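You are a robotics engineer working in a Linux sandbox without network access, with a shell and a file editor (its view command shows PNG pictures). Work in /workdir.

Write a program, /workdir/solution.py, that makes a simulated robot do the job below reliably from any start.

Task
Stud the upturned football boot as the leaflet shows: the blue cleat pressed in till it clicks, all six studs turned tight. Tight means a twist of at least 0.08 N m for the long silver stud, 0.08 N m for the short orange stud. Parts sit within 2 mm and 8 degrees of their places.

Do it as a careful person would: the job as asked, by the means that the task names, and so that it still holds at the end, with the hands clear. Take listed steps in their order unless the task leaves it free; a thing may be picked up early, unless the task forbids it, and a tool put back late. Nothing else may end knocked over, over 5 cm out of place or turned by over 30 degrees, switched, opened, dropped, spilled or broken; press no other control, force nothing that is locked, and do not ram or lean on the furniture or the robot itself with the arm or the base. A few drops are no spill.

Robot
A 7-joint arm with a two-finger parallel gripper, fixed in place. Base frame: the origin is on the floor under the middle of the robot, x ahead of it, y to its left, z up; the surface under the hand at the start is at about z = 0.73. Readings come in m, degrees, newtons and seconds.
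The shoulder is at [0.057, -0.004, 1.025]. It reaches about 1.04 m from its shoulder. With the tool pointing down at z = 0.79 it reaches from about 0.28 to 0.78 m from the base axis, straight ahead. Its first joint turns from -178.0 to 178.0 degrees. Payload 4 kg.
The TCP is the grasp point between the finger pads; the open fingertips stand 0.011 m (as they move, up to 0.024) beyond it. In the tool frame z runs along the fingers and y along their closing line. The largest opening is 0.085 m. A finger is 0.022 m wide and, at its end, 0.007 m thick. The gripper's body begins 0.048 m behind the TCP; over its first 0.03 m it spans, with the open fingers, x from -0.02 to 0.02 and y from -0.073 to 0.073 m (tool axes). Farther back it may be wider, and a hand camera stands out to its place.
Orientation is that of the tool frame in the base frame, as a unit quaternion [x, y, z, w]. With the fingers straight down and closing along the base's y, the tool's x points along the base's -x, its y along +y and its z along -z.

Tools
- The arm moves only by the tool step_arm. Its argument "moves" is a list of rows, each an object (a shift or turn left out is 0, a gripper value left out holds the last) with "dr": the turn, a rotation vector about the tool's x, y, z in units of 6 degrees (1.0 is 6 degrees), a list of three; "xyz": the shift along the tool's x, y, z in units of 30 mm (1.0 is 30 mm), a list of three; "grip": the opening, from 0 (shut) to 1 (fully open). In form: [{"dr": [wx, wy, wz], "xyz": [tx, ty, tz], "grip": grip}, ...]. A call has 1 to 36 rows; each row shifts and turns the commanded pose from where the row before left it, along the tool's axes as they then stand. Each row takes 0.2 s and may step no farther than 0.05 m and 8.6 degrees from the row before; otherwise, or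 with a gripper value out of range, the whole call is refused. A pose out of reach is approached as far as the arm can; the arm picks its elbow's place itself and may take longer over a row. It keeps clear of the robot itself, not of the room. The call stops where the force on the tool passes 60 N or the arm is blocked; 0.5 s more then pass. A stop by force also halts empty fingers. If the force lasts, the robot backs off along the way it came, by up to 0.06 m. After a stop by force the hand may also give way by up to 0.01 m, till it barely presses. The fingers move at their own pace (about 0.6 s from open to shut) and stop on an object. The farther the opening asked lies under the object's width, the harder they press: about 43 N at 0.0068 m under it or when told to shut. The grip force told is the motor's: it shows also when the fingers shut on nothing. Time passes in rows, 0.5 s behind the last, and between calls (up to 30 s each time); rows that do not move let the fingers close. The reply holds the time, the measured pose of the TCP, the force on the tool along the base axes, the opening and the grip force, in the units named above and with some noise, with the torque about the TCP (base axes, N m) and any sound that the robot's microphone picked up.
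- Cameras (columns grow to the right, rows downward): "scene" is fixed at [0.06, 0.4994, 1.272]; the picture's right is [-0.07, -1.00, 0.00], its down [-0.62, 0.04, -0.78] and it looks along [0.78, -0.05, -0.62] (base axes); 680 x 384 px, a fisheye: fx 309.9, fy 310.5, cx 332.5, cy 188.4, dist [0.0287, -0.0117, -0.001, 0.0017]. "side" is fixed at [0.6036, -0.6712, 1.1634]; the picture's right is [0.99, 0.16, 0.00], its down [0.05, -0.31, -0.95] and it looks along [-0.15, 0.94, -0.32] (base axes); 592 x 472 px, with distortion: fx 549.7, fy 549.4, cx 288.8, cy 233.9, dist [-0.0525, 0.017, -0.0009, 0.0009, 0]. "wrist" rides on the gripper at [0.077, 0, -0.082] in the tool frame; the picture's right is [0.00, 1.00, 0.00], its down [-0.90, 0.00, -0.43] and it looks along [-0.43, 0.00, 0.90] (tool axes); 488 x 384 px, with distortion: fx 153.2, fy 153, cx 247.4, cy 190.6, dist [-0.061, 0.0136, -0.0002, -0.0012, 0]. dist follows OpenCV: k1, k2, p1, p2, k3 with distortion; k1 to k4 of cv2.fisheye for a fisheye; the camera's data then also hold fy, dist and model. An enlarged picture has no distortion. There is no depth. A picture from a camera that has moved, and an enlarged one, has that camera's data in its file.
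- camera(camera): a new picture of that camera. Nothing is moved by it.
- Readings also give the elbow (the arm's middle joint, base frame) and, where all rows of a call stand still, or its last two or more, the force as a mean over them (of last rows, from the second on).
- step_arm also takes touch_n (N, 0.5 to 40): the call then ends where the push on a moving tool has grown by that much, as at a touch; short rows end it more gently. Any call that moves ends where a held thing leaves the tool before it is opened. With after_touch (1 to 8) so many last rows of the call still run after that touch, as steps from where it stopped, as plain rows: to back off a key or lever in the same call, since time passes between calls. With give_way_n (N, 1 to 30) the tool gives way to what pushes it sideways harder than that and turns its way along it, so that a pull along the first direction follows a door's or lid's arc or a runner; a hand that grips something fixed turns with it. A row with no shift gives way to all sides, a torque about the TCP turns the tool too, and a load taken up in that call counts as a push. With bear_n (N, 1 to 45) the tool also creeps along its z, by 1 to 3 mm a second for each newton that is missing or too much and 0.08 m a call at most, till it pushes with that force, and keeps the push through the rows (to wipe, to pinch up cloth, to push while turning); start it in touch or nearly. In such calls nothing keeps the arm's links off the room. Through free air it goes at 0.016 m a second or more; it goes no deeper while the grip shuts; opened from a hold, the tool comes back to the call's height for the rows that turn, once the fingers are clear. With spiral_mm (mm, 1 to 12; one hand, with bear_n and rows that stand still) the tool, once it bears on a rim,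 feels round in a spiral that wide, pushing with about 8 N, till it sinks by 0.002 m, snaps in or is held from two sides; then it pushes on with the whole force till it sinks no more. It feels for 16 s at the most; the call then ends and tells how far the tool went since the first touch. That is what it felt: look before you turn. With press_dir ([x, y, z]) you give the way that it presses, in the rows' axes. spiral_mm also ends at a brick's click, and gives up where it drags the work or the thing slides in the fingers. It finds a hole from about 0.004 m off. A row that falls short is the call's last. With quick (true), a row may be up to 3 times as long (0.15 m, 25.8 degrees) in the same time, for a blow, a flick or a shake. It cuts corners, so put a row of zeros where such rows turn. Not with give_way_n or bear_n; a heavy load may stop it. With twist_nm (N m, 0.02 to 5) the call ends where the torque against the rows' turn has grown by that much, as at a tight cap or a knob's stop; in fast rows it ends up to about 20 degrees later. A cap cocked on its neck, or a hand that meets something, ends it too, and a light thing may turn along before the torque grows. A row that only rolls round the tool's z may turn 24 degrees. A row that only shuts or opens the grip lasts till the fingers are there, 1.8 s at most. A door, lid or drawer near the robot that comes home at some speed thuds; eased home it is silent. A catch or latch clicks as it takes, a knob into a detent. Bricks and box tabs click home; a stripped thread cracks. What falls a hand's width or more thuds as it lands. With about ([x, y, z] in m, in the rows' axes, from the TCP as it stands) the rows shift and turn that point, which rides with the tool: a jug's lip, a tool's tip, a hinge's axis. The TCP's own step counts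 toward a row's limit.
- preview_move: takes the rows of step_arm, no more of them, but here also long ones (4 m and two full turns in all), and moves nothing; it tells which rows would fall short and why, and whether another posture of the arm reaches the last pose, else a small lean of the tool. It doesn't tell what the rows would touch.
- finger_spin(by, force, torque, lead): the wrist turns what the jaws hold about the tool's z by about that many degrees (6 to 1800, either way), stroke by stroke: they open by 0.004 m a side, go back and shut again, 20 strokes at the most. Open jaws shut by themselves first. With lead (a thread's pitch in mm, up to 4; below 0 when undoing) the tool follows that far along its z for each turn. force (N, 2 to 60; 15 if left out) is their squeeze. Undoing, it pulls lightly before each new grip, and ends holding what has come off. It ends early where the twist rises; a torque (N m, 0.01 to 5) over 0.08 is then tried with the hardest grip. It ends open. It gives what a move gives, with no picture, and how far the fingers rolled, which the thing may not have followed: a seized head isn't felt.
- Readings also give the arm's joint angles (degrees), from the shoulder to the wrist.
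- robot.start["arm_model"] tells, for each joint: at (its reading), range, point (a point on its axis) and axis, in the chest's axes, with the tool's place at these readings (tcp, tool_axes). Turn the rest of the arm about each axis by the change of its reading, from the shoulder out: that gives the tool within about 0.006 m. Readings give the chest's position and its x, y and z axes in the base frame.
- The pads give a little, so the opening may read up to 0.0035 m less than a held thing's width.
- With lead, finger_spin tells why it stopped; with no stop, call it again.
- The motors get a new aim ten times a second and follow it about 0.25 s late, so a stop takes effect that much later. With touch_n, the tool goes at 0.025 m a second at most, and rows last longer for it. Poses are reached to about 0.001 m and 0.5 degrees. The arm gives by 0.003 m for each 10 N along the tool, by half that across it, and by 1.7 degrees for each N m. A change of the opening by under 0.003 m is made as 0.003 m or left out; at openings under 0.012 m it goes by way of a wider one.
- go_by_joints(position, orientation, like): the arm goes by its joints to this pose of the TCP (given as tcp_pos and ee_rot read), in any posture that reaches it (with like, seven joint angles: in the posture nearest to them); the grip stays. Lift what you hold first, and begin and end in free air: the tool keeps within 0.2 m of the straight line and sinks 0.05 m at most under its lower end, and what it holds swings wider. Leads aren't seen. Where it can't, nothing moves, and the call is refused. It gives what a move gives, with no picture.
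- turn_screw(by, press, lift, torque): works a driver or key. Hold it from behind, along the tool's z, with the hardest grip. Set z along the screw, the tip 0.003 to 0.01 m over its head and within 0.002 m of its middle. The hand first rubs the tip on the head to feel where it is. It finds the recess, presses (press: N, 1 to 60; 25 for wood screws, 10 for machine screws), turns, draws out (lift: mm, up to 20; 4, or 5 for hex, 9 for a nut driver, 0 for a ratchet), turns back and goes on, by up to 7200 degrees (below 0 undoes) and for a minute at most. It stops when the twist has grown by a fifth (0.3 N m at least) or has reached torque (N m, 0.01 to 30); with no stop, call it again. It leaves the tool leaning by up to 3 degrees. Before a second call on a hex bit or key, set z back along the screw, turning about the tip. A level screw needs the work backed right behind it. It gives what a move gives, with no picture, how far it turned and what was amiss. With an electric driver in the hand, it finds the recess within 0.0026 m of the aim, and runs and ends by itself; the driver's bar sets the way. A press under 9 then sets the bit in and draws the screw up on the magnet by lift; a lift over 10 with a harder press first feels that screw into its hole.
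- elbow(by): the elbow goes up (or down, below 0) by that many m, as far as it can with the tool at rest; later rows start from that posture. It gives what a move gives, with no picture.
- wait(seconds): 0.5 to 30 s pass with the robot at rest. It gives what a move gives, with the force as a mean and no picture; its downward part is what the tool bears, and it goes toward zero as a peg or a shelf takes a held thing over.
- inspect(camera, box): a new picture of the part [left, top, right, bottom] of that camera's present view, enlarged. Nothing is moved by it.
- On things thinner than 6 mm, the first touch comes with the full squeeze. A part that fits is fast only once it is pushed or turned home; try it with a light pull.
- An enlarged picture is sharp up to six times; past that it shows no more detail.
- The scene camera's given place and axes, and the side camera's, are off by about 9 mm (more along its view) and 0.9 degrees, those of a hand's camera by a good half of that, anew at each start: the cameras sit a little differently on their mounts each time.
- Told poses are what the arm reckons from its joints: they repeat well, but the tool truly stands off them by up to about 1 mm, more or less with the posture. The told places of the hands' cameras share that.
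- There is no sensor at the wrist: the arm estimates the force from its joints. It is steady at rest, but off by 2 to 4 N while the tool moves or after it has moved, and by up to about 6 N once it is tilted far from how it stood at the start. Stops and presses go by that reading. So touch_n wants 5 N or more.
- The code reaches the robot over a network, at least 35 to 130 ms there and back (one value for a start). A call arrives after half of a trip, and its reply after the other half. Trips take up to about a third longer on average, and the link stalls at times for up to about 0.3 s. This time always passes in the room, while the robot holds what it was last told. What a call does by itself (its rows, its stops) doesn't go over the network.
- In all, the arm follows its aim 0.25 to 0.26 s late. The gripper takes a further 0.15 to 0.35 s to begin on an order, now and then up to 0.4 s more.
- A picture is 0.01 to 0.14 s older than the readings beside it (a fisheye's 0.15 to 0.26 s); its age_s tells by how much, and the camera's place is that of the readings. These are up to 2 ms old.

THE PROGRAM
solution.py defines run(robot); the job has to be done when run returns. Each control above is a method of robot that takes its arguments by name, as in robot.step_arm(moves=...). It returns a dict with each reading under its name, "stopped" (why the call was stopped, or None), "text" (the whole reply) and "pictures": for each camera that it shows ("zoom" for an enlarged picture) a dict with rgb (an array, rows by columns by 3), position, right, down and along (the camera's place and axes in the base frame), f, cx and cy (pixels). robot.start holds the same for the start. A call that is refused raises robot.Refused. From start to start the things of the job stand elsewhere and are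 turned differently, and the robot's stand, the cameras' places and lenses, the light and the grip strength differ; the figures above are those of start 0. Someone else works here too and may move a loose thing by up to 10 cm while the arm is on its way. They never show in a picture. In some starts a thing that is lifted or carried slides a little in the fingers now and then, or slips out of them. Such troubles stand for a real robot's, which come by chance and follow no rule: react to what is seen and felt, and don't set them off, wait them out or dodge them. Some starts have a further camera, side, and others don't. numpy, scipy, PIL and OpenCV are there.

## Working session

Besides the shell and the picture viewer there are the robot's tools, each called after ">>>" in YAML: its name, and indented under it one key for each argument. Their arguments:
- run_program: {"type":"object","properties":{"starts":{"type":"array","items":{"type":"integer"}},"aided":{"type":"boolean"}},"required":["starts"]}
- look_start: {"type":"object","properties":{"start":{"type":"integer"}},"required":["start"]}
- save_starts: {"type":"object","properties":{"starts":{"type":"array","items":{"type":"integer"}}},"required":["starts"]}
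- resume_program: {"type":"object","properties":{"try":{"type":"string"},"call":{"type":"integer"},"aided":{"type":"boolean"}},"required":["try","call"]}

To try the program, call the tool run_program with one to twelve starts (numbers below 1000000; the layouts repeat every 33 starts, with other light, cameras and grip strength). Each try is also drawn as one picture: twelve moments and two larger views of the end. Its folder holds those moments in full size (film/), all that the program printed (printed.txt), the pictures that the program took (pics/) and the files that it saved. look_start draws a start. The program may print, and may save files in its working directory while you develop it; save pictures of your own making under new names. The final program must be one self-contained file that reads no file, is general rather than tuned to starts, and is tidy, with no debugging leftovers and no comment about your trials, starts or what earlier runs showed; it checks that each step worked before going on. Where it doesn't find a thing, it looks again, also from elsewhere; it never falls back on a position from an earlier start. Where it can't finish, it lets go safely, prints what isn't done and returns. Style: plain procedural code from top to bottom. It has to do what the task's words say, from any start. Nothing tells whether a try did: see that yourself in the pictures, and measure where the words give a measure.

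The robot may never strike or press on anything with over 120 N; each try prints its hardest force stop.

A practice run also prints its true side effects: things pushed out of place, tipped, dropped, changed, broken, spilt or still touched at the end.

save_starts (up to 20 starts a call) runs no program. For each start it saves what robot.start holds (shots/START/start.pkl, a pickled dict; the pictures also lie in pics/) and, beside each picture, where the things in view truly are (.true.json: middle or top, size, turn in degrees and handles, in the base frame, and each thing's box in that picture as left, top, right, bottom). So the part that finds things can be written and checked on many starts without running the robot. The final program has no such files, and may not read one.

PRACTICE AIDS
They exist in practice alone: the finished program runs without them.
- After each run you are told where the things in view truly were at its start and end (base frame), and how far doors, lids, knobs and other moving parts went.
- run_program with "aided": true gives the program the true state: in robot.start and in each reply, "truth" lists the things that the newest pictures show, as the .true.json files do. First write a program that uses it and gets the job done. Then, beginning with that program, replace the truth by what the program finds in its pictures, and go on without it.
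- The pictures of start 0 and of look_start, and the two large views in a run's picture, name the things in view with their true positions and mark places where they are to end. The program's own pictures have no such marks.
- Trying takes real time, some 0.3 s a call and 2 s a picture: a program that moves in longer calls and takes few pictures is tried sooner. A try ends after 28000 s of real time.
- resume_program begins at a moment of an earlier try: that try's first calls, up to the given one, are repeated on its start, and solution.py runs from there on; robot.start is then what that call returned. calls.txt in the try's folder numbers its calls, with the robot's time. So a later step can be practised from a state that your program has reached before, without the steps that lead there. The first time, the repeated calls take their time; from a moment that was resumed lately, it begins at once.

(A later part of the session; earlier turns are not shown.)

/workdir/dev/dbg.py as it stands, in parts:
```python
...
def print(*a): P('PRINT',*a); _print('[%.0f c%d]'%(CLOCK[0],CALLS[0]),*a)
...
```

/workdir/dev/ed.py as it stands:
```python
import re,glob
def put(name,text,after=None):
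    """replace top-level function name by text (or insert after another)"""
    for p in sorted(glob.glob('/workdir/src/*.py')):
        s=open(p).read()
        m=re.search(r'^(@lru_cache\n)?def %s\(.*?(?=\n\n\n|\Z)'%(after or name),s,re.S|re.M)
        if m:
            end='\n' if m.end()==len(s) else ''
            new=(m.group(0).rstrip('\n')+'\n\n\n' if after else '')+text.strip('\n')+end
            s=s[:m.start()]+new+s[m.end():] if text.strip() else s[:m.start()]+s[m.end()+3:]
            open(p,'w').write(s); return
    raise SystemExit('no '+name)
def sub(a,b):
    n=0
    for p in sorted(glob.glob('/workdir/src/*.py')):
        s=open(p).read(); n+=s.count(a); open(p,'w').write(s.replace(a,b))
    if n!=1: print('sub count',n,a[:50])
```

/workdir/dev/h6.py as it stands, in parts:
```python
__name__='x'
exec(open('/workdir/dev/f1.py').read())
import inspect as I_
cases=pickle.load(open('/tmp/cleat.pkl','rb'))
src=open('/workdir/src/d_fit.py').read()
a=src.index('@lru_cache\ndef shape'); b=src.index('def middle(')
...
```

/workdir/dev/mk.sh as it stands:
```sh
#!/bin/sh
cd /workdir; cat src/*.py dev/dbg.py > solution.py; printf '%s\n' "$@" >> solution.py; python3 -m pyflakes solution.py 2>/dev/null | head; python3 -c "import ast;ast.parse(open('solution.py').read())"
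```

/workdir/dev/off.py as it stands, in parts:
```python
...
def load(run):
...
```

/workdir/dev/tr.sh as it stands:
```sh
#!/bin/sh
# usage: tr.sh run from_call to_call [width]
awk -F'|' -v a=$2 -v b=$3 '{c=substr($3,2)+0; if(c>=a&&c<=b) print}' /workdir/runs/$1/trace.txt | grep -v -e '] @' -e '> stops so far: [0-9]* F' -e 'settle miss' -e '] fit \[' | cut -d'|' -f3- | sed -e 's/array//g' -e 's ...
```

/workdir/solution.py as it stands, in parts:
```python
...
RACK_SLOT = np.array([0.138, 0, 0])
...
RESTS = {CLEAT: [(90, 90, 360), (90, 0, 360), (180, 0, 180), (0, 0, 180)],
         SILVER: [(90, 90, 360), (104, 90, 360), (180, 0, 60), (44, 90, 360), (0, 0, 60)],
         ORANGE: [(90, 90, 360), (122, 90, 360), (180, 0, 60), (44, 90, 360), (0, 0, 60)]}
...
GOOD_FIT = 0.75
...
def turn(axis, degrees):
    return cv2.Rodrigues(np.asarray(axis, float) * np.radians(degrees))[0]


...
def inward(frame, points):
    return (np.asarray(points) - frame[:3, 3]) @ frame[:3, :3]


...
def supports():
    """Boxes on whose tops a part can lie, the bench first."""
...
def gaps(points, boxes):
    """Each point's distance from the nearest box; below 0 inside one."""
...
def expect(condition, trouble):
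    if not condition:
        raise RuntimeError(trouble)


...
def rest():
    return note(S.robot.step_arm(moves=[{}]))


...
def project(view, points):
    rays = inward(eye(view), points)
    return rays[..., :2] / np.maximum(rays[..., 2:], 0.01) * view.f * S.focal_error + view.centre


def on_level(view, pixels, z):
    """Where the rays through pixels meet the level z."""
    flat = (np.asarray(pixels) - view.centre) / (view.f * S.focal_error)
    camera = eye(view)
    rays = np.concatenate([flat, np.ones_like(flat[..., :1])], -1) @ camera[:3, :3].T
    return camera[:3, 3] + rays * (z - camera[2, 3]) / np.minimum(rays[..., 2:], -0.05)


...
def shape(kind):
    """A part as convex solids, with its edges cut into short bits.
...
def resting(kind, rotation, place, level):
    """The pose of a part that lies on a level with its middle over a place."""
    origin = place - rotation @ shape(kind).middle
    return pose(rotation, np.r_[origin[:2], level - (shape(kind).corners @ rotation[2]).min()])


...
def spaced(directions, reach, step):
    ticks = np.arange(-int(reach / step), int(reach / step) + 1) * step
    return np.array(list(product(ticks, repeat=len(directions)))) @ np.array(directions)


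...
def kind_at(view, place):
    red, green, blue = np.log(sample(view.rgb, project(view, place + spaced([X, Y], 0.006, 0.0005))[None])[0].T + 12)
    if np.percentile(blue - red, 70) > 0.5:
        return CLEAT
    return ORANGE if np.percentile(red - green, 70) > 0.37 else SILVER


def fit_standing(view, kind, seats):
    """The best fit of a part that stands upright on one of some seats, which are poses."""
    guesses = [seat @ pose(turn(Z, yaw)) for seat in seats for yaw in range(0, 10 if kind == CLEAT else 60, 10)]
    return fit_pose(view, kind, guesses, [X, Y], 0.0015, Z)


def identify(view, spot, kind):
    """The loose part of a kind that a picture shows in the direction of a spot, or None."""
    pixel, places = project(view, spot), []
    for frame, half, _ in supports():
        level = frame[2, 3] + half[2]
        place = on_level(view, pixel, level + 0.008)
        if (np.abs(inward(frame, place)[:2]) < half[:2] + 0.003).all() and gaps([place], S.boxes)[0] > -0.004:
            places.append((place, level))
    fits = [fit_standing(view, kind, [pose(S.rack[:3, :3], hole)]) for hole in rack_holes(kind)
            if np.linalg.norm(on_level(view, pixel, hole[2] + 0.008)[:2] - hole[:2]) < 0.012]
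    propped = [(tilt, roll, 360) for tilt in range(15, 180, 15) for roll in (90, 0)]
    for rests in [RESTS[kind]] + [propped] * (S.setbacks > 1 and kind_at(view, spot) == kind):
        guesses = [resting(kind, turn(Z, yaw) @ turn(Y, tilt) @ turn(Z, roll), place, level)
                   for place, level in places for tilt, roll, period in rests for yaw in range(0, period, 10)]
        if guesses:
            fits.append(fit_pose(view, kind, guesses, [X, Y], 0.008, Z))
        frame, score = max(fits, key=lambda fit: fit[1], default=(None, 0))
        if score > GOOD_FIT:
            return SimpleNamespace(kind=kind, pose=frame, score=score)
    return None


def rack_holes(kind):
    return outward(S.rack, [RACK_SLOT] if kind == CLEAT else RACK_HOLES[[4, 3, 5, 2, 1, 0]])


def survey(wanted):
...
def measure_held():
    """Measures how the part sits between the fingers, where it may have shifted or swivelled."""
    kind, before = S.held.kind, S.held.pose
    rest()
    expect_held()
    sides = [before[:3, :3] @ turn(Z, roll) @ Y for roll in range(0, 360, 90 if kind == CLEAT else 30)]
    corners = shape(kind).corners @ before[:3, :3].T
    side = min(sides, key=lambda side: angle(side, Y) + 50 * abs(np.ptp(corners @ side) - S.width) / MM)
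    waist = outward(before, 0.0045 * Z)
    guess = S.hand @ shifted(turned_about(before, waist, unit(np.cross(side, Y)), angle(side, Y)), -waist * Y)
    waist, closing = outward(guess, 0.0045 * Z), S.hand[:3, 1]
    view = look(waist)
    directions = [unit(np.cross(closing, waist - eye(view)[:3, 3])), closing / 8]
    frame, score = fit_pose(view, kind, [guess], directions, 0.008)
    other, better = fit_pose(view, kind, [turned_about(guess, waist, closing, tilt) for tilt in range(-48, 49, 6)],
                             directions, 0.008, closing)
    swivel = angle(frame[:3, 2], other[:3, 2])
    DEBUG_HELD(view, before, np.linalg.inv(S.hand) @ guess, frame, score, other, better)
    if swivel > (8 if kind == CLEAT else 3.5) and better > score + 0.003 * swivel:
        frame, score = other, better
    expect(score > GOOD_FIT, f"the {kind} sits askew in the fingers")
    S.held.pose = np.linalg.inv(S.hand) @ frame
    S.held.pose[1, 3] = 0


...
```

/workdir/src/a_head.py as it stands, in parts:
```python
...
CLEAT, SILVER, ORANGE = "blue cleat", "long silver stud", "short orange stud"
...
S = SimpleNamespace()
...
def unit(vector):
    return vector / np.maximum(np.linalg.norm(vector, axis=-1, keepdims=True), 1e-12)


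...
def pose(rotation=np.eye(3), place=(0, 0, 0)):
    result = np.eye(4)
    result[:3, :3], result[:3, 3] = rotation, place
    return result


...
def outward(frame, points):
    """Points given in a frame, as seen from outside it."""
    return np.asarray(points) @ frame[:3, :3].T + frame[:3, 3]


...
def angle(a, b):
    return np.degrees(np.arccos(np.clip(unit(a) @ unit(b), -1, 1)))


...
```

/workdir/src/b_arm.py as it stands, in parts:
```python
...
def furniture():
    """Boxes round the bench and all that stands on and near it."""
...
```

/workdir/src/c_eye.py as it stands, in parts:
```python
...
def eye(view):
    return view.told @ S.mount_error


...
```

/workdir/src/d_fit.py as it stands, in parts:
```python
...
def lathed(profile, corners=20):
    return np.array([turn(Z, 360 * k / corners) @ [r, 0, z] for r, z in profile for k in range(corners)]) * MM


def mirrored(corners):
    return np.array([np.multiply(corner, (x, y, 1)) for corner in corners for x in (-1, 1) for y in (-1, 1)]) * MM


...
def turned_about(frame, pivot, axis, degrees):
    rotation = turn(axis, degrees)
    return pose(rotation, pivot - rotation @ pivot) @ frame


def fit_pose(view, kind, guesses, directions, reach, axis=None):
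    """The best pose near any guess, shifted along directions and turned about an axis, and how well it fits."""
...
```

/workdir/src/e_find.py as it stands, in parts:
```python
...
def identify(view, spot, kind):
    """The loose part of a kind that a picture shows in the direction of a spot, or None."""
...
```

View /workdir/v/a.png

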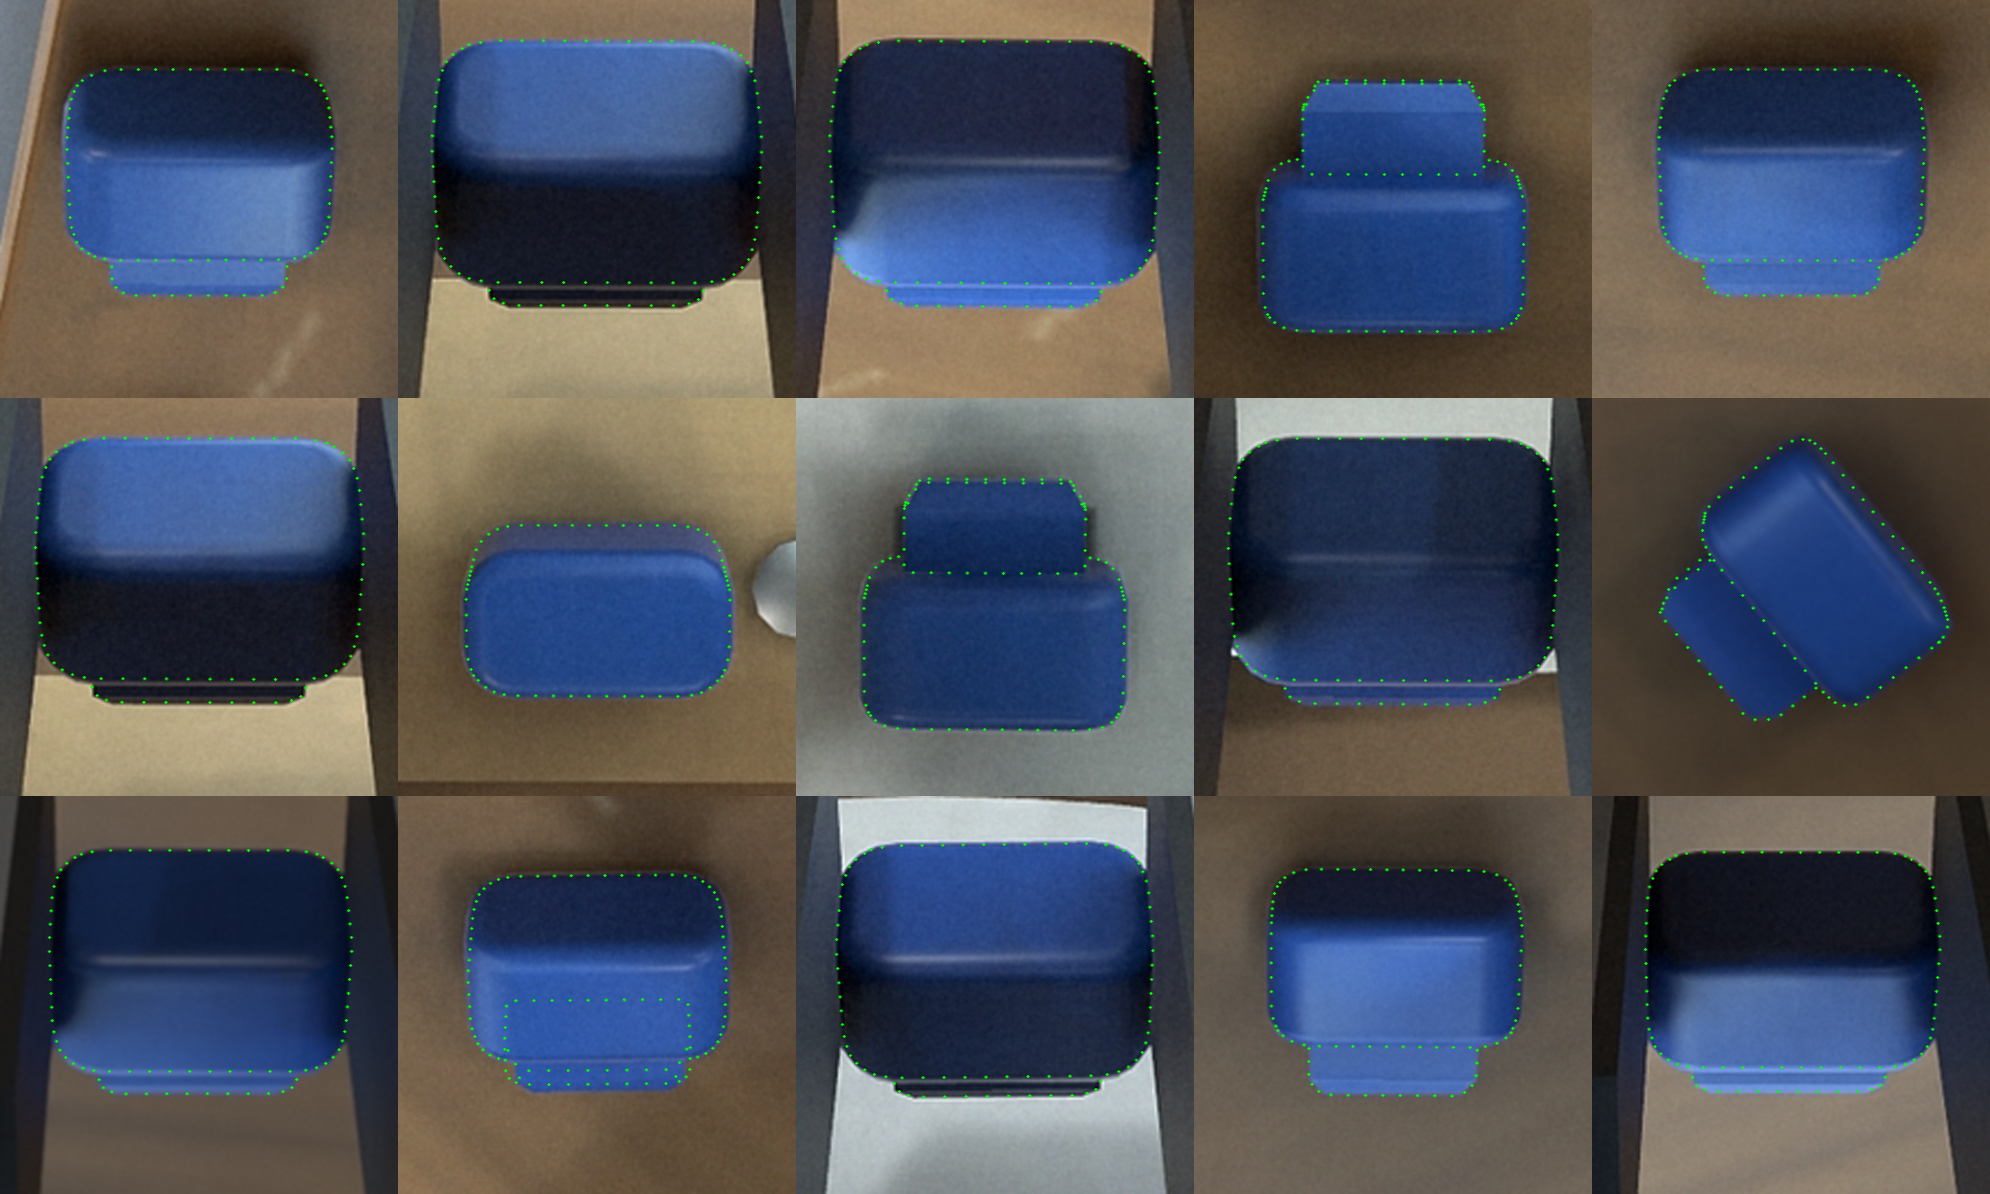

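```bash
cd /workdir && cat > /tmp/e.py <<'E'
exec(open('/workdir/dev/ed.py').read())
s=open('/workdir/src/d_fit.py').read()
i=s.index('        post ='); j=s.index('    else:',i)
s=s[:i]+'''        post = lathed([(1.35, 0), (2.73, 0.57), (3.3, 1.95), (3.3, 10), (2.73, 11.38), (1.35, 11.95)], 16)
        solids = [mirrored([(7.05, 1.65, 0), (7.05, 1.65, -5), (5.9, 0.7, -7)]),
                  (mirrored([(6.95, 2.52, 0)])[:, None] + post).reshape(-1, 3)]
'''+s[j:]
open('/workdir/src/d_fit.py','w').write(s)
E
python3 /tmp/e.py; cat > dev/h7.py <<'E'
__name__='x'
exec(open('/workdir/dev/f1.py').read())
if sys.argv[1]=='b':
    src=open('/workdir/src/d_fit.py').read()
    exec(src.replace("[(1.35, 0), (2.73, 0.57), (3.3, 1.95), (3.3, 10), (2.73, 11.38), (1.35, 11.95)]","[(1.35+1.95*np.cos(a),z+s*1.95*np.sin(a)) for a in np.radians([0,30,60,90]) for z,s in ((1.95,-1),(10,1))]"))
cases=pickle.load(open('/tmp/cleat.pkl','rb'))
for run,st,v,F,t in cases:
    vars(S).update(st)
    if t!='h':
        S.setbacks=0; S.boxes=furniture(); p=identify(v,v.spot,CLEAT); T=min(v.truth,key=lambda t:np.linalg.norm(t['centre']-v.spot))
        print('  ident',run[4:],v.id,p and (round(p.score,2),round(angle(p.pose[:3,2],Z))),T['tilt']); continue
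    guess=F; waist,closing=outward(guess,.0045*Z),v.hand[:3,1]
    directions=[unit(np.cross(closing,waist-eye(v)[:3,3])),closing/8]
    print(run[4:],v.id,'a%.0f'%np.degrees(np.arctan2(v.square[0,2],-v.square[2,2])),np.array([fit_pose(v,CLEAT,[turned_about(guess,waist,closing,tilt)],directions,.008)[1] for tilt in (-48,-36,-24,-12,-6,-3,0,3,6,12,24,36,48)]))
E
export OMP_NUM_THREADS=1; python3 dev/h7.py a > /tmp/o1 & python3 dev/h7.py b >/tmp/o2; wait; sort /tmp/o1; sort /tmp/o2
```

```text
  ident start14 123 (np.float64(1.42), 90) 90
  ident start14 34 (np.float64(1.45), 90) 90
  ident start14 48 (np.float64(1.52), 90) 90
  ident start14 77 (np.float64(1.52), 90) 90
  ident start14 78 (np.float64(1.67), 90) 90
  ident start14 79 (np.float64(1.5), 90) 90
  ident start14 82 (np.float64(1.37), 0) 0
  ident start14 83 (np.float64(1.35), 0) 0
  ident start14 86 (np.float64(1.62), 90) 90
  ident start24 35 (np.float64(1.26), 90) 90
  ident start24 36 (np.float64(1.38), 90) 90
  ident start24 37 (np.float64(1.42), 90) 90
  ident start27 45 (np.float64(1.43), 90) 90
  ident start32 42 (np.float64(1.33), 90) 90
  ident start32 43 (np.float64(1.53), 90) 90
  ident start32 44 (np.float64(1.33), 90) 90
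start14 124 a82 [0.51 0.63 0.7  1.12 1.22 1.4  1.43 1.37 1.33 1.08 0.75 0.47 0.28]
start14 35 a82 [0.38 0.54 0.6  1.04 1.12 1.13 1.41 1.33 1.36 1.02 0.64 0.35 0.28]
start14 36 a82 [0.35 0.45 0.5  0.84 0.97 1.12 1.43 1.19 1.33 0.98 0.88 0.88 0.8 ]
start14 49 a82 [0.48 0.59 0.64 1.05 1.13 1.37 1.44 1.24 1.32 0.97 0.72 0.45 0.18]
start14 50 a82 [0.42 0.29 0.36 0.68 0.68 0.81 1.13 1.1  1.11 1.07 0.83 0.88 0.76]
start14 80 a82 [0.48 0.58 0.64 1.05 1.06 1.37 1.41 1.22 1.31 1.   0.67 0.35 0.17]
start14 81 a82 [0.35 0.48 0.54 0.84 1.01 1.14 1.47 1.25 1.36 1.   0.88 0.89 0.8 ]
start14 84 a15 [1.31 1.05 1.07 1.35 1.4  1.43 1.39 1.45 1.23 1.31 1.01 1.08 0.91]
start24 38 a82 [ 0.22  0.31  0.37  0.76  0.88  1.02  1.14  1.02  0.92  0.86  0.41  0.17 -0.12]
start24 39 a82 [0.44 0.52 0.58 0.99 1.06 1.06 1.4  1.33 1.46 1.3  0.87 0.64 0.34]
start27 46 a82 [0.52 0.64 0.66 1.02 1.1  1.21 1.32 1.15 1.12 0.76 0.46 0.36 0.39]
start27 47 a82 [0.46 0.59 0.7  1.1  1.26 1.26 1.67 1.4  1.49 1.09 1.07 0.58 0.42]
start32 45 a82 [0.32 0.4  0.49 0.93 0.93 1.04 1.27 1.21 1.09 1.02 0.5  0.68 0.45]
start32 46 a82 [0.45 0.54 0.63 0.95 1.09 1.05 1.44 1.26 1.22 1.14 0.74 0.49 0.08]
  ident start14 123 (np.float64(1.49), 90) 90
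  ident start14 34 (np.float64(1.49), 90) 90
  ident start14 48 (np.float64(1.5), 90) 90
  ident start14 77 (np.float64(1.47), 90) 90
  ident start14 78 (np.float64(1.6), 90) 90
  ident start14 79 (np.float64(1.49), 90) 90
  ident start14 82 (np.float64(1.37), 0) 0
  ident start14 83 (np.float64(1.39), 0) 0
  ident start14 86 (np.float64(1.48), 90) 90
  ident start24 35 (np.float64(1.27), 90) 90
  ident start24 36 (np.float64(1.35), 90) 90
  ident start24 37 (np.float64(1.38), 90) 90
  ident start27 45 (np.float64(1.46), 90) 90
  ident start32 42 (np.float64(1.44), 90) 90
  ident start32 43 (np.float64(1.55), 90) 90
  ident start32 44 (np.float64(1.33), 90) 90
start14 124 a82 [0.55 0.7  0.8  1.26 1.3  1.4  1.49 1.44 1.44 1.29 0.76 0.42 0.32]
start14 35 a82 [0.44 0.61 0.7  1.12 1.13 1.23 1.49 1.27 1.29 1.18 0.64 0.31 0.28]
start14 36 a82 [0.35 0.51 0.59 0.96 0.99 1.13 1.41 1.21 1.27 1.11 0.89 0.85 0.88]
start14 49 a82 [0.49 0.64 0.72 1.14 1.2  1.3  1.53 1.27 1.27 1.16 0.67 0.23 0.24]
start14 50 a82 [0.34 0.33 0.44 0.75 0.75 0.77 1.11 1.01 1.04 1.15 0.85 0.79 0.72]
start14 80 a82 [0.51 0.64 0.76 1.13 1.13 1.3  1.39 1.24 1.27 1.19 0.63 0.28 0.18]
start14 81 a82 [0.36 0.56 0.6  0.97 1.05 1.15 1.45 1.22 1.31 1.15 0.93 0.89 0.81]
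start14 84 a15 [1.2  1.15 1.04 1.07 1.14 1.31 1.56 1.34 1.11 1.21 1.21 1.2  1.11]
start24 38 a82 [ 0.27  0.37  0.49  0.8   0.8   0.93  1.15  0.97  0.92  0.89  0.4   0.06 -0.08]
start24 39 a82 [0.43 0.6  0.69 1.06 1.03 1.09 1.35 1.27 1.31 1.37 0.85 0.48 0.39]
start27 46 a82 [0.56 0.72 0.77 1.17 1.18 1.3  1.42 1.14 1.11 0.9  0.47 0.24 0.29]
start27 47 a82 [0.53 0.69 0.79 1.25 1.25 1.36 1.67 1.43 1.45 1.28 0.92 0.57 0.51]
start32 45 a82 [0.34 0.49 0.6  0.98 0.93 1.07 1.21 1.11 0.98 1.05 0.53 0.39 0.38]
start32 46 a82 [0.51 0.65 0.74 1.05 1.07 1.13 1.42 1.28 1.19 1.3  0.77 0.46 0.21]
```

```bash
cd /workdir && cat > /tmp/e.py <<'E'
exec(open('/workdir/dev/ed.py').read())
put('identify','''
def identify(view, spot, kind):
    """The loose part of a kind that a picture shows in the direction of a spot, or None."""
    pixel, places = project(view, spot), []
    for frame, half, _ in supports():
        level = frame[2, 3] + half[2]
        place = on_level(view, pixel, level + 0.008)
        if (np.abs(inward(frame, place)[:2]) < half[:2] + 0.003).all() and gaps([place], S.boxes)[0] > -0.004:
            places.append((place, level))
    holes = np.vstack([rack_holes(kind), outward(S.rack, RACK_SLOT + spaced([X], 0.0055 * (kind != CLEAT), 0.0025))])
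    fits = [fit_standing(view, kind, [pose(S.rack[:3, :3], hole)]) for hole in holes
            if np.linalg.norm(on_level(view, pixel, hole[2] + 0.008)[:2] - hole[:2]) < 0.012]
    usual = [rest for rest in RESTS[kind] if rest[0] > 0 or not fits]
    propped = [(tilt, roll, 360) for tilt in range(15, 180, 15) for roll in (90, 0)]
    for rests in [usual] + [propped] * (S.setbacks > 1 and kind_at(view, spot) == kind):
        guesses = [resting(kind, turn(Z, yaw) @ turn(Y, tilt) @ turn(Z, roll), place, level)
                   for place, level in places for tilt, roll, period in rests for yaw in range(0, period, 10)]
        if guesses:
            frame, score = fit_pose(view, kind, guesses, [X, Y], 0.008, Z)
            if gaps(outward(frame, shape(kind).corners), S.boxes[1:3]).min() > -0.003:
                fits.append((frame, score))
        frame, score = max(fits, key=lambda fit: fit[1], default=(None, 0))
        if score > GOOD_FIT:
            return SimpleNamespace(kind=kind, pose=frame, score=score)
    return None
''')
sub('''    if swivel > (8 if kind == CLEAT else 3.5) and better > score + 0.003 * swivel:
        frame, score = other, better
    expect(score > GOOD_FIT, f"the {kind} sits askew in the fingers")
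''','''    expect(max(score, better) > GOOD_FIT, f"the {kind} sits askew in the fingers")
    least_swivel, least_gain = (8, 0.15) if kind == CLEAT else (3.5, 0)
    if swivel > least_swivel and better > score + least_gain + 0.003 * swivel:
        frame = other
''')
E
python3 /tmp/e.py; sh dev/tr.sh 022_start32 0 700 200 | grep -E 'move|PRINT|work|NO WAY|stopped' | cut -c1-200; sh dev/tr.sh 022_start24 0 300 200 | grep -E 'move|PRINT|work|NO WAY|stopped|leaflet' | cut -c1-200;  sh dev/mk.sh "short(lambda work: work.lean>=35)"; python3 -c "import ast;ast.parse(open('solution.py').read())"
```

```text
c29|v22] NO WAY (-75, 5, 0)
c35|v26] NO WAY (-60, 0, 0)
c41|v28] NO WAY (100, 40, 0)
c46|v29] work namespace(heading=0, lean=0, stroke=0, seat=([ 0.22, -0.64, 0.86]), turned=None)
c61|v41] move relay c(-156.1,49.9,-10.1)t90b-31/1.24 (-31, 0, 0) (-115, 0, 0) [178.52 35.83 -14.5 ]
c82|v43] move take c(179.7,39.0,-10.1)t90b-114/1.43 (-115, -8, 0) False False
c115|v48] work namespace(heading=140, lean=20, stroke=60, seat=([ 0.37, -0.67, 0.86]), turned=None)
c130|v60] move relay s(-85.6,53.2,-8.0)t90b35/1.13 (-144, 0, 0) (80, 0, 0) [140.38 46.17 -14.5 ]
c147|v62] move take s(139.8,43.8,-8.0)t90b-99/1.27 (-100, 0, 0) False False
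c170|v66] move take s(46.0,0.5,6.5)t0b-179/1.22 (165, 20, 0) False False
c203|v70] work namespace(heading=120, lean=10, stroke=60, seat=([ 0.37, -0.62, 0.86]), turned=None)
c217|v81] move rake s(-149.8,90.2,-8.0)t90b52/1.26 (90, 60, 0) (90, 60, 0) [-154.47 79.85 5.03]
c238|v91] move relay s(-160.1,61.7,-8.0)t90b46/1.23 (-44, -8, 0) (-155, -8, 0) [180.63 39.3 -12.97]
c255|v93] move take s(179.2,39.0,-8.0)t90b-64/1.15 (-65, 0, 0) False False
c282|v97] move take s(46.2,1.3,6.5)t0b-179/1.17 (104, 10, 0) False False
c317|v101] work namespace(heading=100, lean=25, stroke=60, seat=([ 0.25, -0.68, 0.86]), turned=None)
c330|v111] move relay o(87.8,76.9,-8.0)t90b-145/1.22 (-56, -24, 0) (-25, -24, 0) [179.18 39.38 -10.03]
c345|v113] move take o(180.4,39.4,-8.0)t90b-114/1.62 (-115, 0, 0) False False
c367|v117] move take o(46.3,0.7,4.0)t0b-179/1.53 (105, 25, 0) False False
c392|v121] work namespace(heading=90, lean=0, stroke=120, seat=([ 0.25, -0.62, 0.86]), turned=None)
c404|v130] move relay o(-175.6,12.4,-8.0)t90b-23/0.98 (-24, 0, 0) (-80, 0, 0) [-129.95 43.7 -14.5 ]
c408|v131] PRINT Setback: the short orange stud is not where it was seen.
c429|v143] move take o(-252.1,13.5,-8.0)t90b-29/1.13 (-29, 0, 0) False False
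c457|v147] move take o(46.2,0.3,4.0)t0b-179/1.57 (45, 0, 0) False False
c491|v151] work namespace(heading=20, lean=0, stroke=60, seat=([ 0.18, -0.67, 0.86]), turned=None)
c501|v158] move rake o(29.0,89.3,-8.0)t90b55/1.31 (60, 50, 0) (60, 50, 0) [ 8.6 53.97 3.93]
c521|v165] move relay o(2.6,88.8,-8.0)t90b-137/1.19 (83, 40, 0) (120, 40, 0) [36.37 50.2 -7.43]
c538|v167] move take o(40.0,44.6,-8.0)t90b-100/1.40 (-101, 0, 0) False False
c562|v171] move take o(46.4,0.8,4.0)t0b-179/1.53 (45, 0, 0) False False
c596|v175] work namespace(heading=80, lean=0, stroke=120, seat=([ 0.18, -0.62, 0.86]), turned=None)
c607|v183] move relay o(-0.9,39.0,-8.0)t90b55/1.16 (-124, 0, 0) (80, 0, 0) [139.95 43.7 -14.5 ]
c624|v185] move take o(139.6,44.0,-8.0)t90b-99/1.36 (-100, 0, 0) False False
c647|v189] move take o(46.2,0.1,4.0)t0b-179/1.58 (45, 0, 0) False False
c680|v193] PRINT The cleat is in and all six studs are tight.
c13|v8] leaflet 0.94 [-170. 39. -14.]
c35|v19] work namespace(heading=90, lean=10, stroke=0, seat=([0.76, 0.08, 0.86]), turned=None)
c39|v20] leaflet 0.74 [-167.96 40.69 -13.83]
c55|v34] move relay c(93.6,52.9,-10.1)t90b112/1.30 (162, 16, 0) (-30, 16, 0) [217.2 36.78 -11.47]
c72|v36] move take c(215.7,39.8,-10.1)t90b-80/1.27 (-80, -8, 0) False False
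c118|v41] work namespace(heading=20, lean=0, stroke=60, seat=([0.67, 0.2 , 0.86]), turned=None)
c122|v42] leaflet 0.74 [-167.96 40.69 -13.83]
c138|v56] move relay s(0.3,-44.8,-8.0)t90b16/0.83 (17, 0, 0) (-80, 0, 0) [ -0.38 46.17 -14.5 ]
c153|v58] move take s(0.5,44.0,-8.0)t90b-80/1.21 (-80, 0, 0) False False
c177|v62] move take s(44.8,-0.8,6.5)t0b45/1.02 (45, 0, 0) False False
c205|v66] work namespace(heading=60, lean=0, stroke=120, seat=([0.64, 0.17, 0.86]), turned=None)
c209|v67] leaflet 0.74 [-167.96 40.69 -13.83]
c223|v79] move relay s(-215.7,-16.2,-8.0)t90b-117/0.77 (152, 0, 0) (-170, 0, 0) [180. 39. -14.5]
c239|v81] move take s(180.7,39.0,-8.0)t90b-79/1.22 (-80, 0, 0) False False
c265|v85] move take s(44.8,-1.1,6.5)t0b45/1.04 (45, 0, 0) False False
c295|v89] work namespace(heading=60, lean=25, stroke=60, seat=([0.76, 0.12, 0.86]), turned=None)
c299|v90] leaflet 0.74 [-167.96 40.69 -13.83]
```

>>> run_program:
  starts: [14,24,18,20]
  aided: true

```text
start 14: the program ran to its end; ended at 967 s after 607 calls; force stops 0; side effects: none; picture: runs/023_start14/film.png
truly, at the start (base frame, m): blue centre cleat middle [0.615, 0.076, 0.736], turned -124.0 degrees; long silver stud middle [0.556, 0.144, 0.738], turned 14.0 degrees; long silver stud middle [0.651, 0.05, 0.738], turned -51.0 degrees; short orange stud middle [0.719, -0.023, 0.738], turned -133.0 degrees; short orange stud middle [0.468, 0.296, 0.738], turned 97.0 degrees; short orange stud middle [0.702, 0.171, 0.738], turned 60.0 degrees; short orange stud middle [0.733, 0.026, 0.738], turned 155.0 degrees; boot leaflet middle [0.471, 0.509, 0.863], turned -49.0 degrees; yellow sneaker middle [0.149, 0.784, 1.038], turned -135.0 degrees
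truly, at the end (base frame, m): blue centre cleat middle [0.762, 0.22, 0.866], turned 135.0 degrees; long silver stud middle [0.671, 0.342, 0.874], turned 135.0 degrees; long silver stud middle [0.641, 0.312, 0.874], turned 135.0 degrees; short orange stud middle [0.72, 0.223, 0.872], turned 175.0 degrees; short orange stud middle [0.761, 0.264, 0.872], turned 125.0 degrees; short orange stud middle [0.801, 0.21, 0.872], turned 125.0 degrees; short orange stud middle [0.768, 0.177, 0.872], turned 125.0 degrees; black heel tip middle [0.842, -0.021, 0.745], turned 45.0 degrees; black heel tip middle [0.889, 0.026, 0.745], turned 45.0 degrees; worn heel tip middle [0.934, -0.096, 0.87], turned 45.0 degrees
[967 c607] The cleat is in and all six studs are tight.
end t=967 real=1179 calls=607 views=150 fitted=7

start 24: the program ran to its end; ended at 827 s after 492 calls; force stops 0; side effects: none; picture: runs/023_start24/film.png
truly, at the start (base frame, m): blue centre cleat middle [0.713, -0.02, 0.736], turned 157.0 degrees; long silver stud middle [0.446, 0.151, 0.738], turned -163.0 degrees; long silver stud middle [0.578, -0.023, 0.738], turned -118.0 degrees; short orange stud middle [0.705, -0.086, 0.75], turned 9.0 degrees; short orange stud middle [0.548, 0.142, 0.738], turned -100.0 degrees; short orange stud middle [0.595, 0.136, 0.738], turned -90.0 degrees; short orange stud middle [0.562, 0.177, 0.738], turned -176.0 degrees
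truly, at the end (base frame, m): blue centre cleat middle [0.762, 0.078, 0.866], turned 135.0 degrees; long silver stud middle [0.64, 0.17, 0.874], turned 105.0 degrees; long silver stud middle [0.671, 0.201, 0.874], turned -115.0 degrees; short orange stud middle [0.761, 0.122, 0.872], turned -75.0 degrees; short orange stud middle [0.72, 0.081, 0.872], turned 105.0 degrees; short orange stud middle [0.801, 0.069, 0.872], turned 175.0 degrees; short orange stud middle [0.562, 0.177, 0.738], turned -176.0 degrees; black heel tip middle [0.842, -0.162, 0.745], turned 45.0 degrees; black heel tip middle [0.889, -0.115, 0.745], turned 45.0 degrees; worn heel tip middle [0.934, -0.237, 0.87], turned 45.0 degrees; boot leaflet middle [0.424, 0.369, 0.863], turned -42.0 degrees
CRASH               ~~~~~^^^^^^^^^^
  File "solution.py", line 1603, in <lambda>
    wrap('next_move',lambda r,*a:P('move',r[0],desc(r[1]),hp(r[2]),hp(r[3]),r[3] is not None and inward(S.rack,r[3][:3,3])/MM))
                                          ~^^^
TypeError: 'NoneType' object is not subscriptable

end t=824 real=1000 calls=492 views=136 fitted=6

start 18: the program ran to its end; ended at 1152 s after 647 calls; force stops 0; side effects: none; picture: runs/023_start18/film.png
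truly, at the start (base frame, m): blue centre cleat middle [0.63, 0.113, 0.736], turned 171.0 degrees; long silver stud middle [0.441, 0.217, 0.738], turned -99.0 degrees; long silver stud middle [0.771, 0.023, 0.738], turned 67.0 degrees; short orange stud middle [0.793, -0.03, 0.738], turned -56.0 degrees; short orange stud middle [0.613, 0.035, 0.738], turned 175.0 degrees; short orange stud middle [0.725, 0.06, 0.738], turned 9.0 degrees; short orange stud middle [0.571, 0.251, 0.738], turned -62.0 degrees
truly, at the end (base frame, m): blue centre cleat middle [0.762, 0.149, 0.866], turned 135.0 degrees; long silver stud middle [0.641, 0.241, 0.874], turned 115.0 degrees; long silver stud middle [0.671, 0.272, 0.874], turned 125.0 degrees; short orange stud middle [0.801, 0.14, 0.872], turned 126.0 degrees; short orange stud middle [0.72, 0.152, 0.872], turned 105.0 degrees; short orange stud middle [0.768, 0.106, 0.872], turned 125.0 degrees; short orange stud middle [0.761, 0.193, 0.872], turned 165.0 degrees; black heel tip middle [0.842, -0.091, 0.745], turned 45.0 degrees; black heel tip middle [0.889, -0.045, 0.745], turned 45.0 degrees
[1152 c647] The cleat is in and all six studs are tight.
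end t=1152 real=1339 calls=647 views=155 fitted=7

start 20: the program ran to its end; ended at 1130 s after 671 calls; force stops 0; side effects: none; picture: runs/023_start20/film.png
truly, at the start (base frame, m): blue centre cleat middle [0.528, 0.038, 0.736], turned -164.0 degrees; long silver stud middle [0.358, 0.148, 0.738], turned -112.0 degrees; long silver stud middle [0.471, 0.133, 0.738], turned 29.0 degrees; short orange stud middle [0.582, 0.022, 0.738], turned 84.0 degrees; short orange stud middle [0.638, -0.212, 0.738], turned 134.0 degrees; short orange stud middle [0.608, -0.082, 0.738], turned -27.0 degrees; short orange stud middle [0.699, -0.134, 0.738], turned -35.0 degrees
truly, at the end (base frame, m): blue centre cleat middle [0.656, 0.043, 0.866], turned 135.0 degrees; long silver stud middle [0.565, 0.166, 0.874], turned 125.0 degrees; long silver stud middle [0.534, 0.135, 0.874], turned 105.0 degrees; short orange stud middle [0.695, 0.034, 0.872], turned 125.0 degrees; short orange stud middle [0.655, 0.087, 0.872], turned 175.0 degrees; short orange stud middle [0.662, 0.0, 0.872], turned 105.0 degrees; short orange stud middle [0.614, 0.046, 0.872], turned 105.0 degrees; black heel tip middle [0.736, -0.197, 0.745], turned 45.0 degrees; black heel tip middle [0.783, -0.151, 0.745], turned 45.0 degrees; worn heel tip middle [0.828, -0.273, 0.87], turned 45.0 degrees
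[1130 c671] The cleat is in and all six studs are tight.
end t=1130 real=1360 calls=671 views=197 fitted=7
```

```bash
cd /workdir && sed -i "s/wrap('next_move',lambda r,\*a:P('move',r\[0\]/wrap('next_move',lambda r,*a:P('NO MOVE') if r is None else P('move',r[0]/" dev/dbg.py; for s in 14 18 20; do echo == $s; sh dev/tr.sh 023_start$s 0 700 200 | grep -E 'move r|PRINT|work|NO WAY|stopped|REFUSED' | sed 's/namespace//; s/seat.*//' | cut -c1-130; done; grep '@' runs/023_start24/trace.txt | tail -3; tail -22 runs/023_start24/trace.txt | head -8 | cut -c1-200
```

```text
== 14
c38|v22] work (heading=90, lean=15, stroke=0, 
c105|v42] > the tool went since the first touch: [0.0016, 0.0017, 0.0] | stopped in row 3: it sank and bears again, or is held fro
c127|v44] work None
c138|v45] work (heading=150, lean=25, stroke=60, 
c214|v65] work (heading=30, lean=0, stroke=60, 
c232|v76] move relay s(99.9,-41.5,-8.0)t90b-5/0.97 (84, 0, 0) (45, 0, 0) [180. 39. -14.5]
c309|v86] work (heading=80, lean=25, stroke=60, 
c379|v104] work (heading=70, lean=10, stroke=60, 
c453|v120] work (heading=80, lean=25, stroke=60, 
c461|v125] move relay o(50.4,80.5,-8.0)t90b104/1.21 (-76, -24, 0) (-90, -24, 0) [180. 40.2 -10.03]
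c529|v135] work (heading=80, lean=15, stroke=60, 
c536|v139] move relay o(174.9,-0.2,-8.0)t90b-160/0.91 (0, 0, 0) (60, 0, 0) [179.95 38.7 -14.5 ]
c607|v149] PRINT The cleat is in and all six studs are tight.
== 18
c35|v19] work (heading=90, lean=10, stroke=0, 
c54|v30] move relay c(-9.7,39.0,-10.2)t90b125/1.49 (-54, 0, 0) (-45, 0, 0) [-82.47 46.47 -14.5 ]
c133|v40] work (heading=20, lean=0, stroke=60, 
c150|v50] move relay s(153.5,74.4,-8.0)t90b112/0.92 (-87, 0, 0) (80, 0, 0) [154.62 46.17 -14.5 ]
c223|v60] work (heading=60, lean=0, stroke=120, 
c313|v89] work (heading=60, lean=25, stroke=60, 
c328|v97] move relay o(-148.6,94.0,-8.0)t90b-16/1.07 (-166, 0, 6) (130, 0, 6) [-94.6 44. -12.36]
c396|v107] work (heading=60, lean=0, stroke=120, 
c410|v114] move relay o(33.5,-28.8,-8.0)t90b-139/0.99 (-99, 0, 0) (-75, 0, 0) [161.55 38.07 -14.5 ]
c478|v124] work (heading=80, lean=20, stroke=60, 
c491|v130] move relay o(206.3,51.8,-8.0)t90b-10/0.97 (-11, 8, 0) (-45, 8, 0) [205.71 38.29 -12.97]
c563|v140] work (heading=80, lean=10, stroke=60, 
c570|v144] move relay o(94.6,68.1,-8.0)t90b53/0.95 (-36, -16, 0) (170, -16, 0) [180.98 38.83 -11.47]
c647|v154] PRINT The cleat is in and all six studs are tight.
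== 20
c36|v20] work (heading=0, lean=0, stroke=0, 
c62|v38] move relay c(-28.0,63.4,-10.2)t90b151/1.48 (-79, -8, 0) (65, -8, 0) [186.23 34.5 -12.97]
c139|v48] work (heading=20, lean=0, stroke=60, 
c214|v74] work (heading=60, lean=0, stroke=120, 
c237|v90] move rake s(-136.4,89.9,-7.7)t104b73/1.06 (120, 40, 0) (120, 40, 0) [-117.49 57.29 2.57]
c269|v106] move relay s(-109.9,42.2,-8.0)t90b52/0.93 (-108, 0, 0) (135, 0, 0) [-75.93 45.99 -14.5 ]
c341|v116] work (heading=10, lean=0, stroke=60, 
c417|v138] work (heading=60, lean=0, stroke=120, 
c494|v161] work (heading=20, lean=0, stroke=60, 
c505|v169] move relay o(21.0,90.4,-8.0)t90b128/1.11 (-91, -32, 0) (-175, -32, 0) [192.24 39.67 -8.67]
c514|v170] REFUSED go_by_joints it found no way there; nothing moved
c516|v170] REFUSED go_by_joints it found no way there; nothing moved
c586|v179] work (heading=60, lean=0, stroke=120, 
c596|v186] move relay o(112.6,34.9,-8.0)t90b17/1.06 (-82, 0, 0) (-100, 0, 0) [180.02 37.89 -14.5 ]
c671|v196] PRINT The cleat is in and all six studs are tight.
[ 944| 792|c467|v126] @ set_in
[ 976| 816|c483|v129] @ fit_part
[ 977| 816|c483|v129] @ survey
    if not all(fit_part(kind, target) for kind, target in JOBS):
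           ~~~^^^^^^^^^^^^^^^^^^^^^^^^^^^^^^^^^^^^^^^^^^^^^^^^^
  File "solution.py", line 1541, in <genexpr>
    if not all(fit_part(kind, target) for kind, target in JOBS):
               ~~~~~~~~^^^^^^^^^^^^^^
  File "solution.py", line 1559, in g
    r=f(*a,**k); after(r,*a,**k); return r
  File "solution.py", line 1528, in fit_part
```

```bash
cd /workdir && sh dev/tr.sh 023_start14 100 140 220; sh dev/mk.sh "short(lambda work: work.lean>=35)"
```

```text
c100|v41] held w20.8 prior [-4. 0. 1.29] a15 fit [-2.79 -0.33 2.17] a15 1.12 free [-3.27 -0.37 1.82] a21 1.57 TRUE (([-5.87, -0.08, 4.58]), 0, 0)
c101|v42] sole misses [[-0.57, -0.1]]
c103|v42] touch -2.15 off [0.89 0.24] (90, 15, 0)
c105|v42] > the tool went since the first touch: [0.0016, 0.0017, 0.0] | stopped in row 3: it sank and bears again, or is held from two sides; the commanded pose is now the measured one F [1.8, 0.6, 0.6]
c108|v43] held w20.8 prior [-2.79 -0. 2.17] a15 fit [-2.87 -0.34 2.11] a15 1.08 free [-3.69 -0.36 1.68] a24 1.49 TRUE (([-6.59, 0.81, 4.58]), 6, 1)
c112|v43] touch -1.83 off [ 0.74 -0.04] (90, 24, 0)
c113|v43] > the tool went since the first touch: [0.0013, 0.0013, -0.0013] F [-5.4, -3.0, 9.1]
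c113|v43] in -3.48 off [1.77 1.41]
c118|v44] standing 1.50 [0.7 0.2 2.5] 15 {'name': 'blue centre cleat', 'centre': [0.762, 0.22, 0.867], 'size': [0.021, 0.012, 0.019], 'yaw': 135.0, 'tilt': 0, 'foot_top_z': [0.857, 0.876]}
c123|v44] press [3.0, 1.0, 5.2] [ 0.2 -0.56 0.82]
c124|v44] press [1.2, 1.0, 7.4] [ 0.28 -0.52 0.72]
c125|v44] press [1.1, 0.5, 9.6] [ 0.5 -0.56 0.62]
c126|v44] > heard: snap F [-0.7, -0.3, 12.4]
c126|v44] press [-0.7, -0.3, 12.4] [ 0. -0.86 -0.28]
c127|v44] work None
c138|v45] leaflet 0.86 [-176. 42. -14.]
c138|v45] work namespace(heading=150, lean=25, stroke=60, seat=([0.67, 0.34, 0.86]), turned=None)
```

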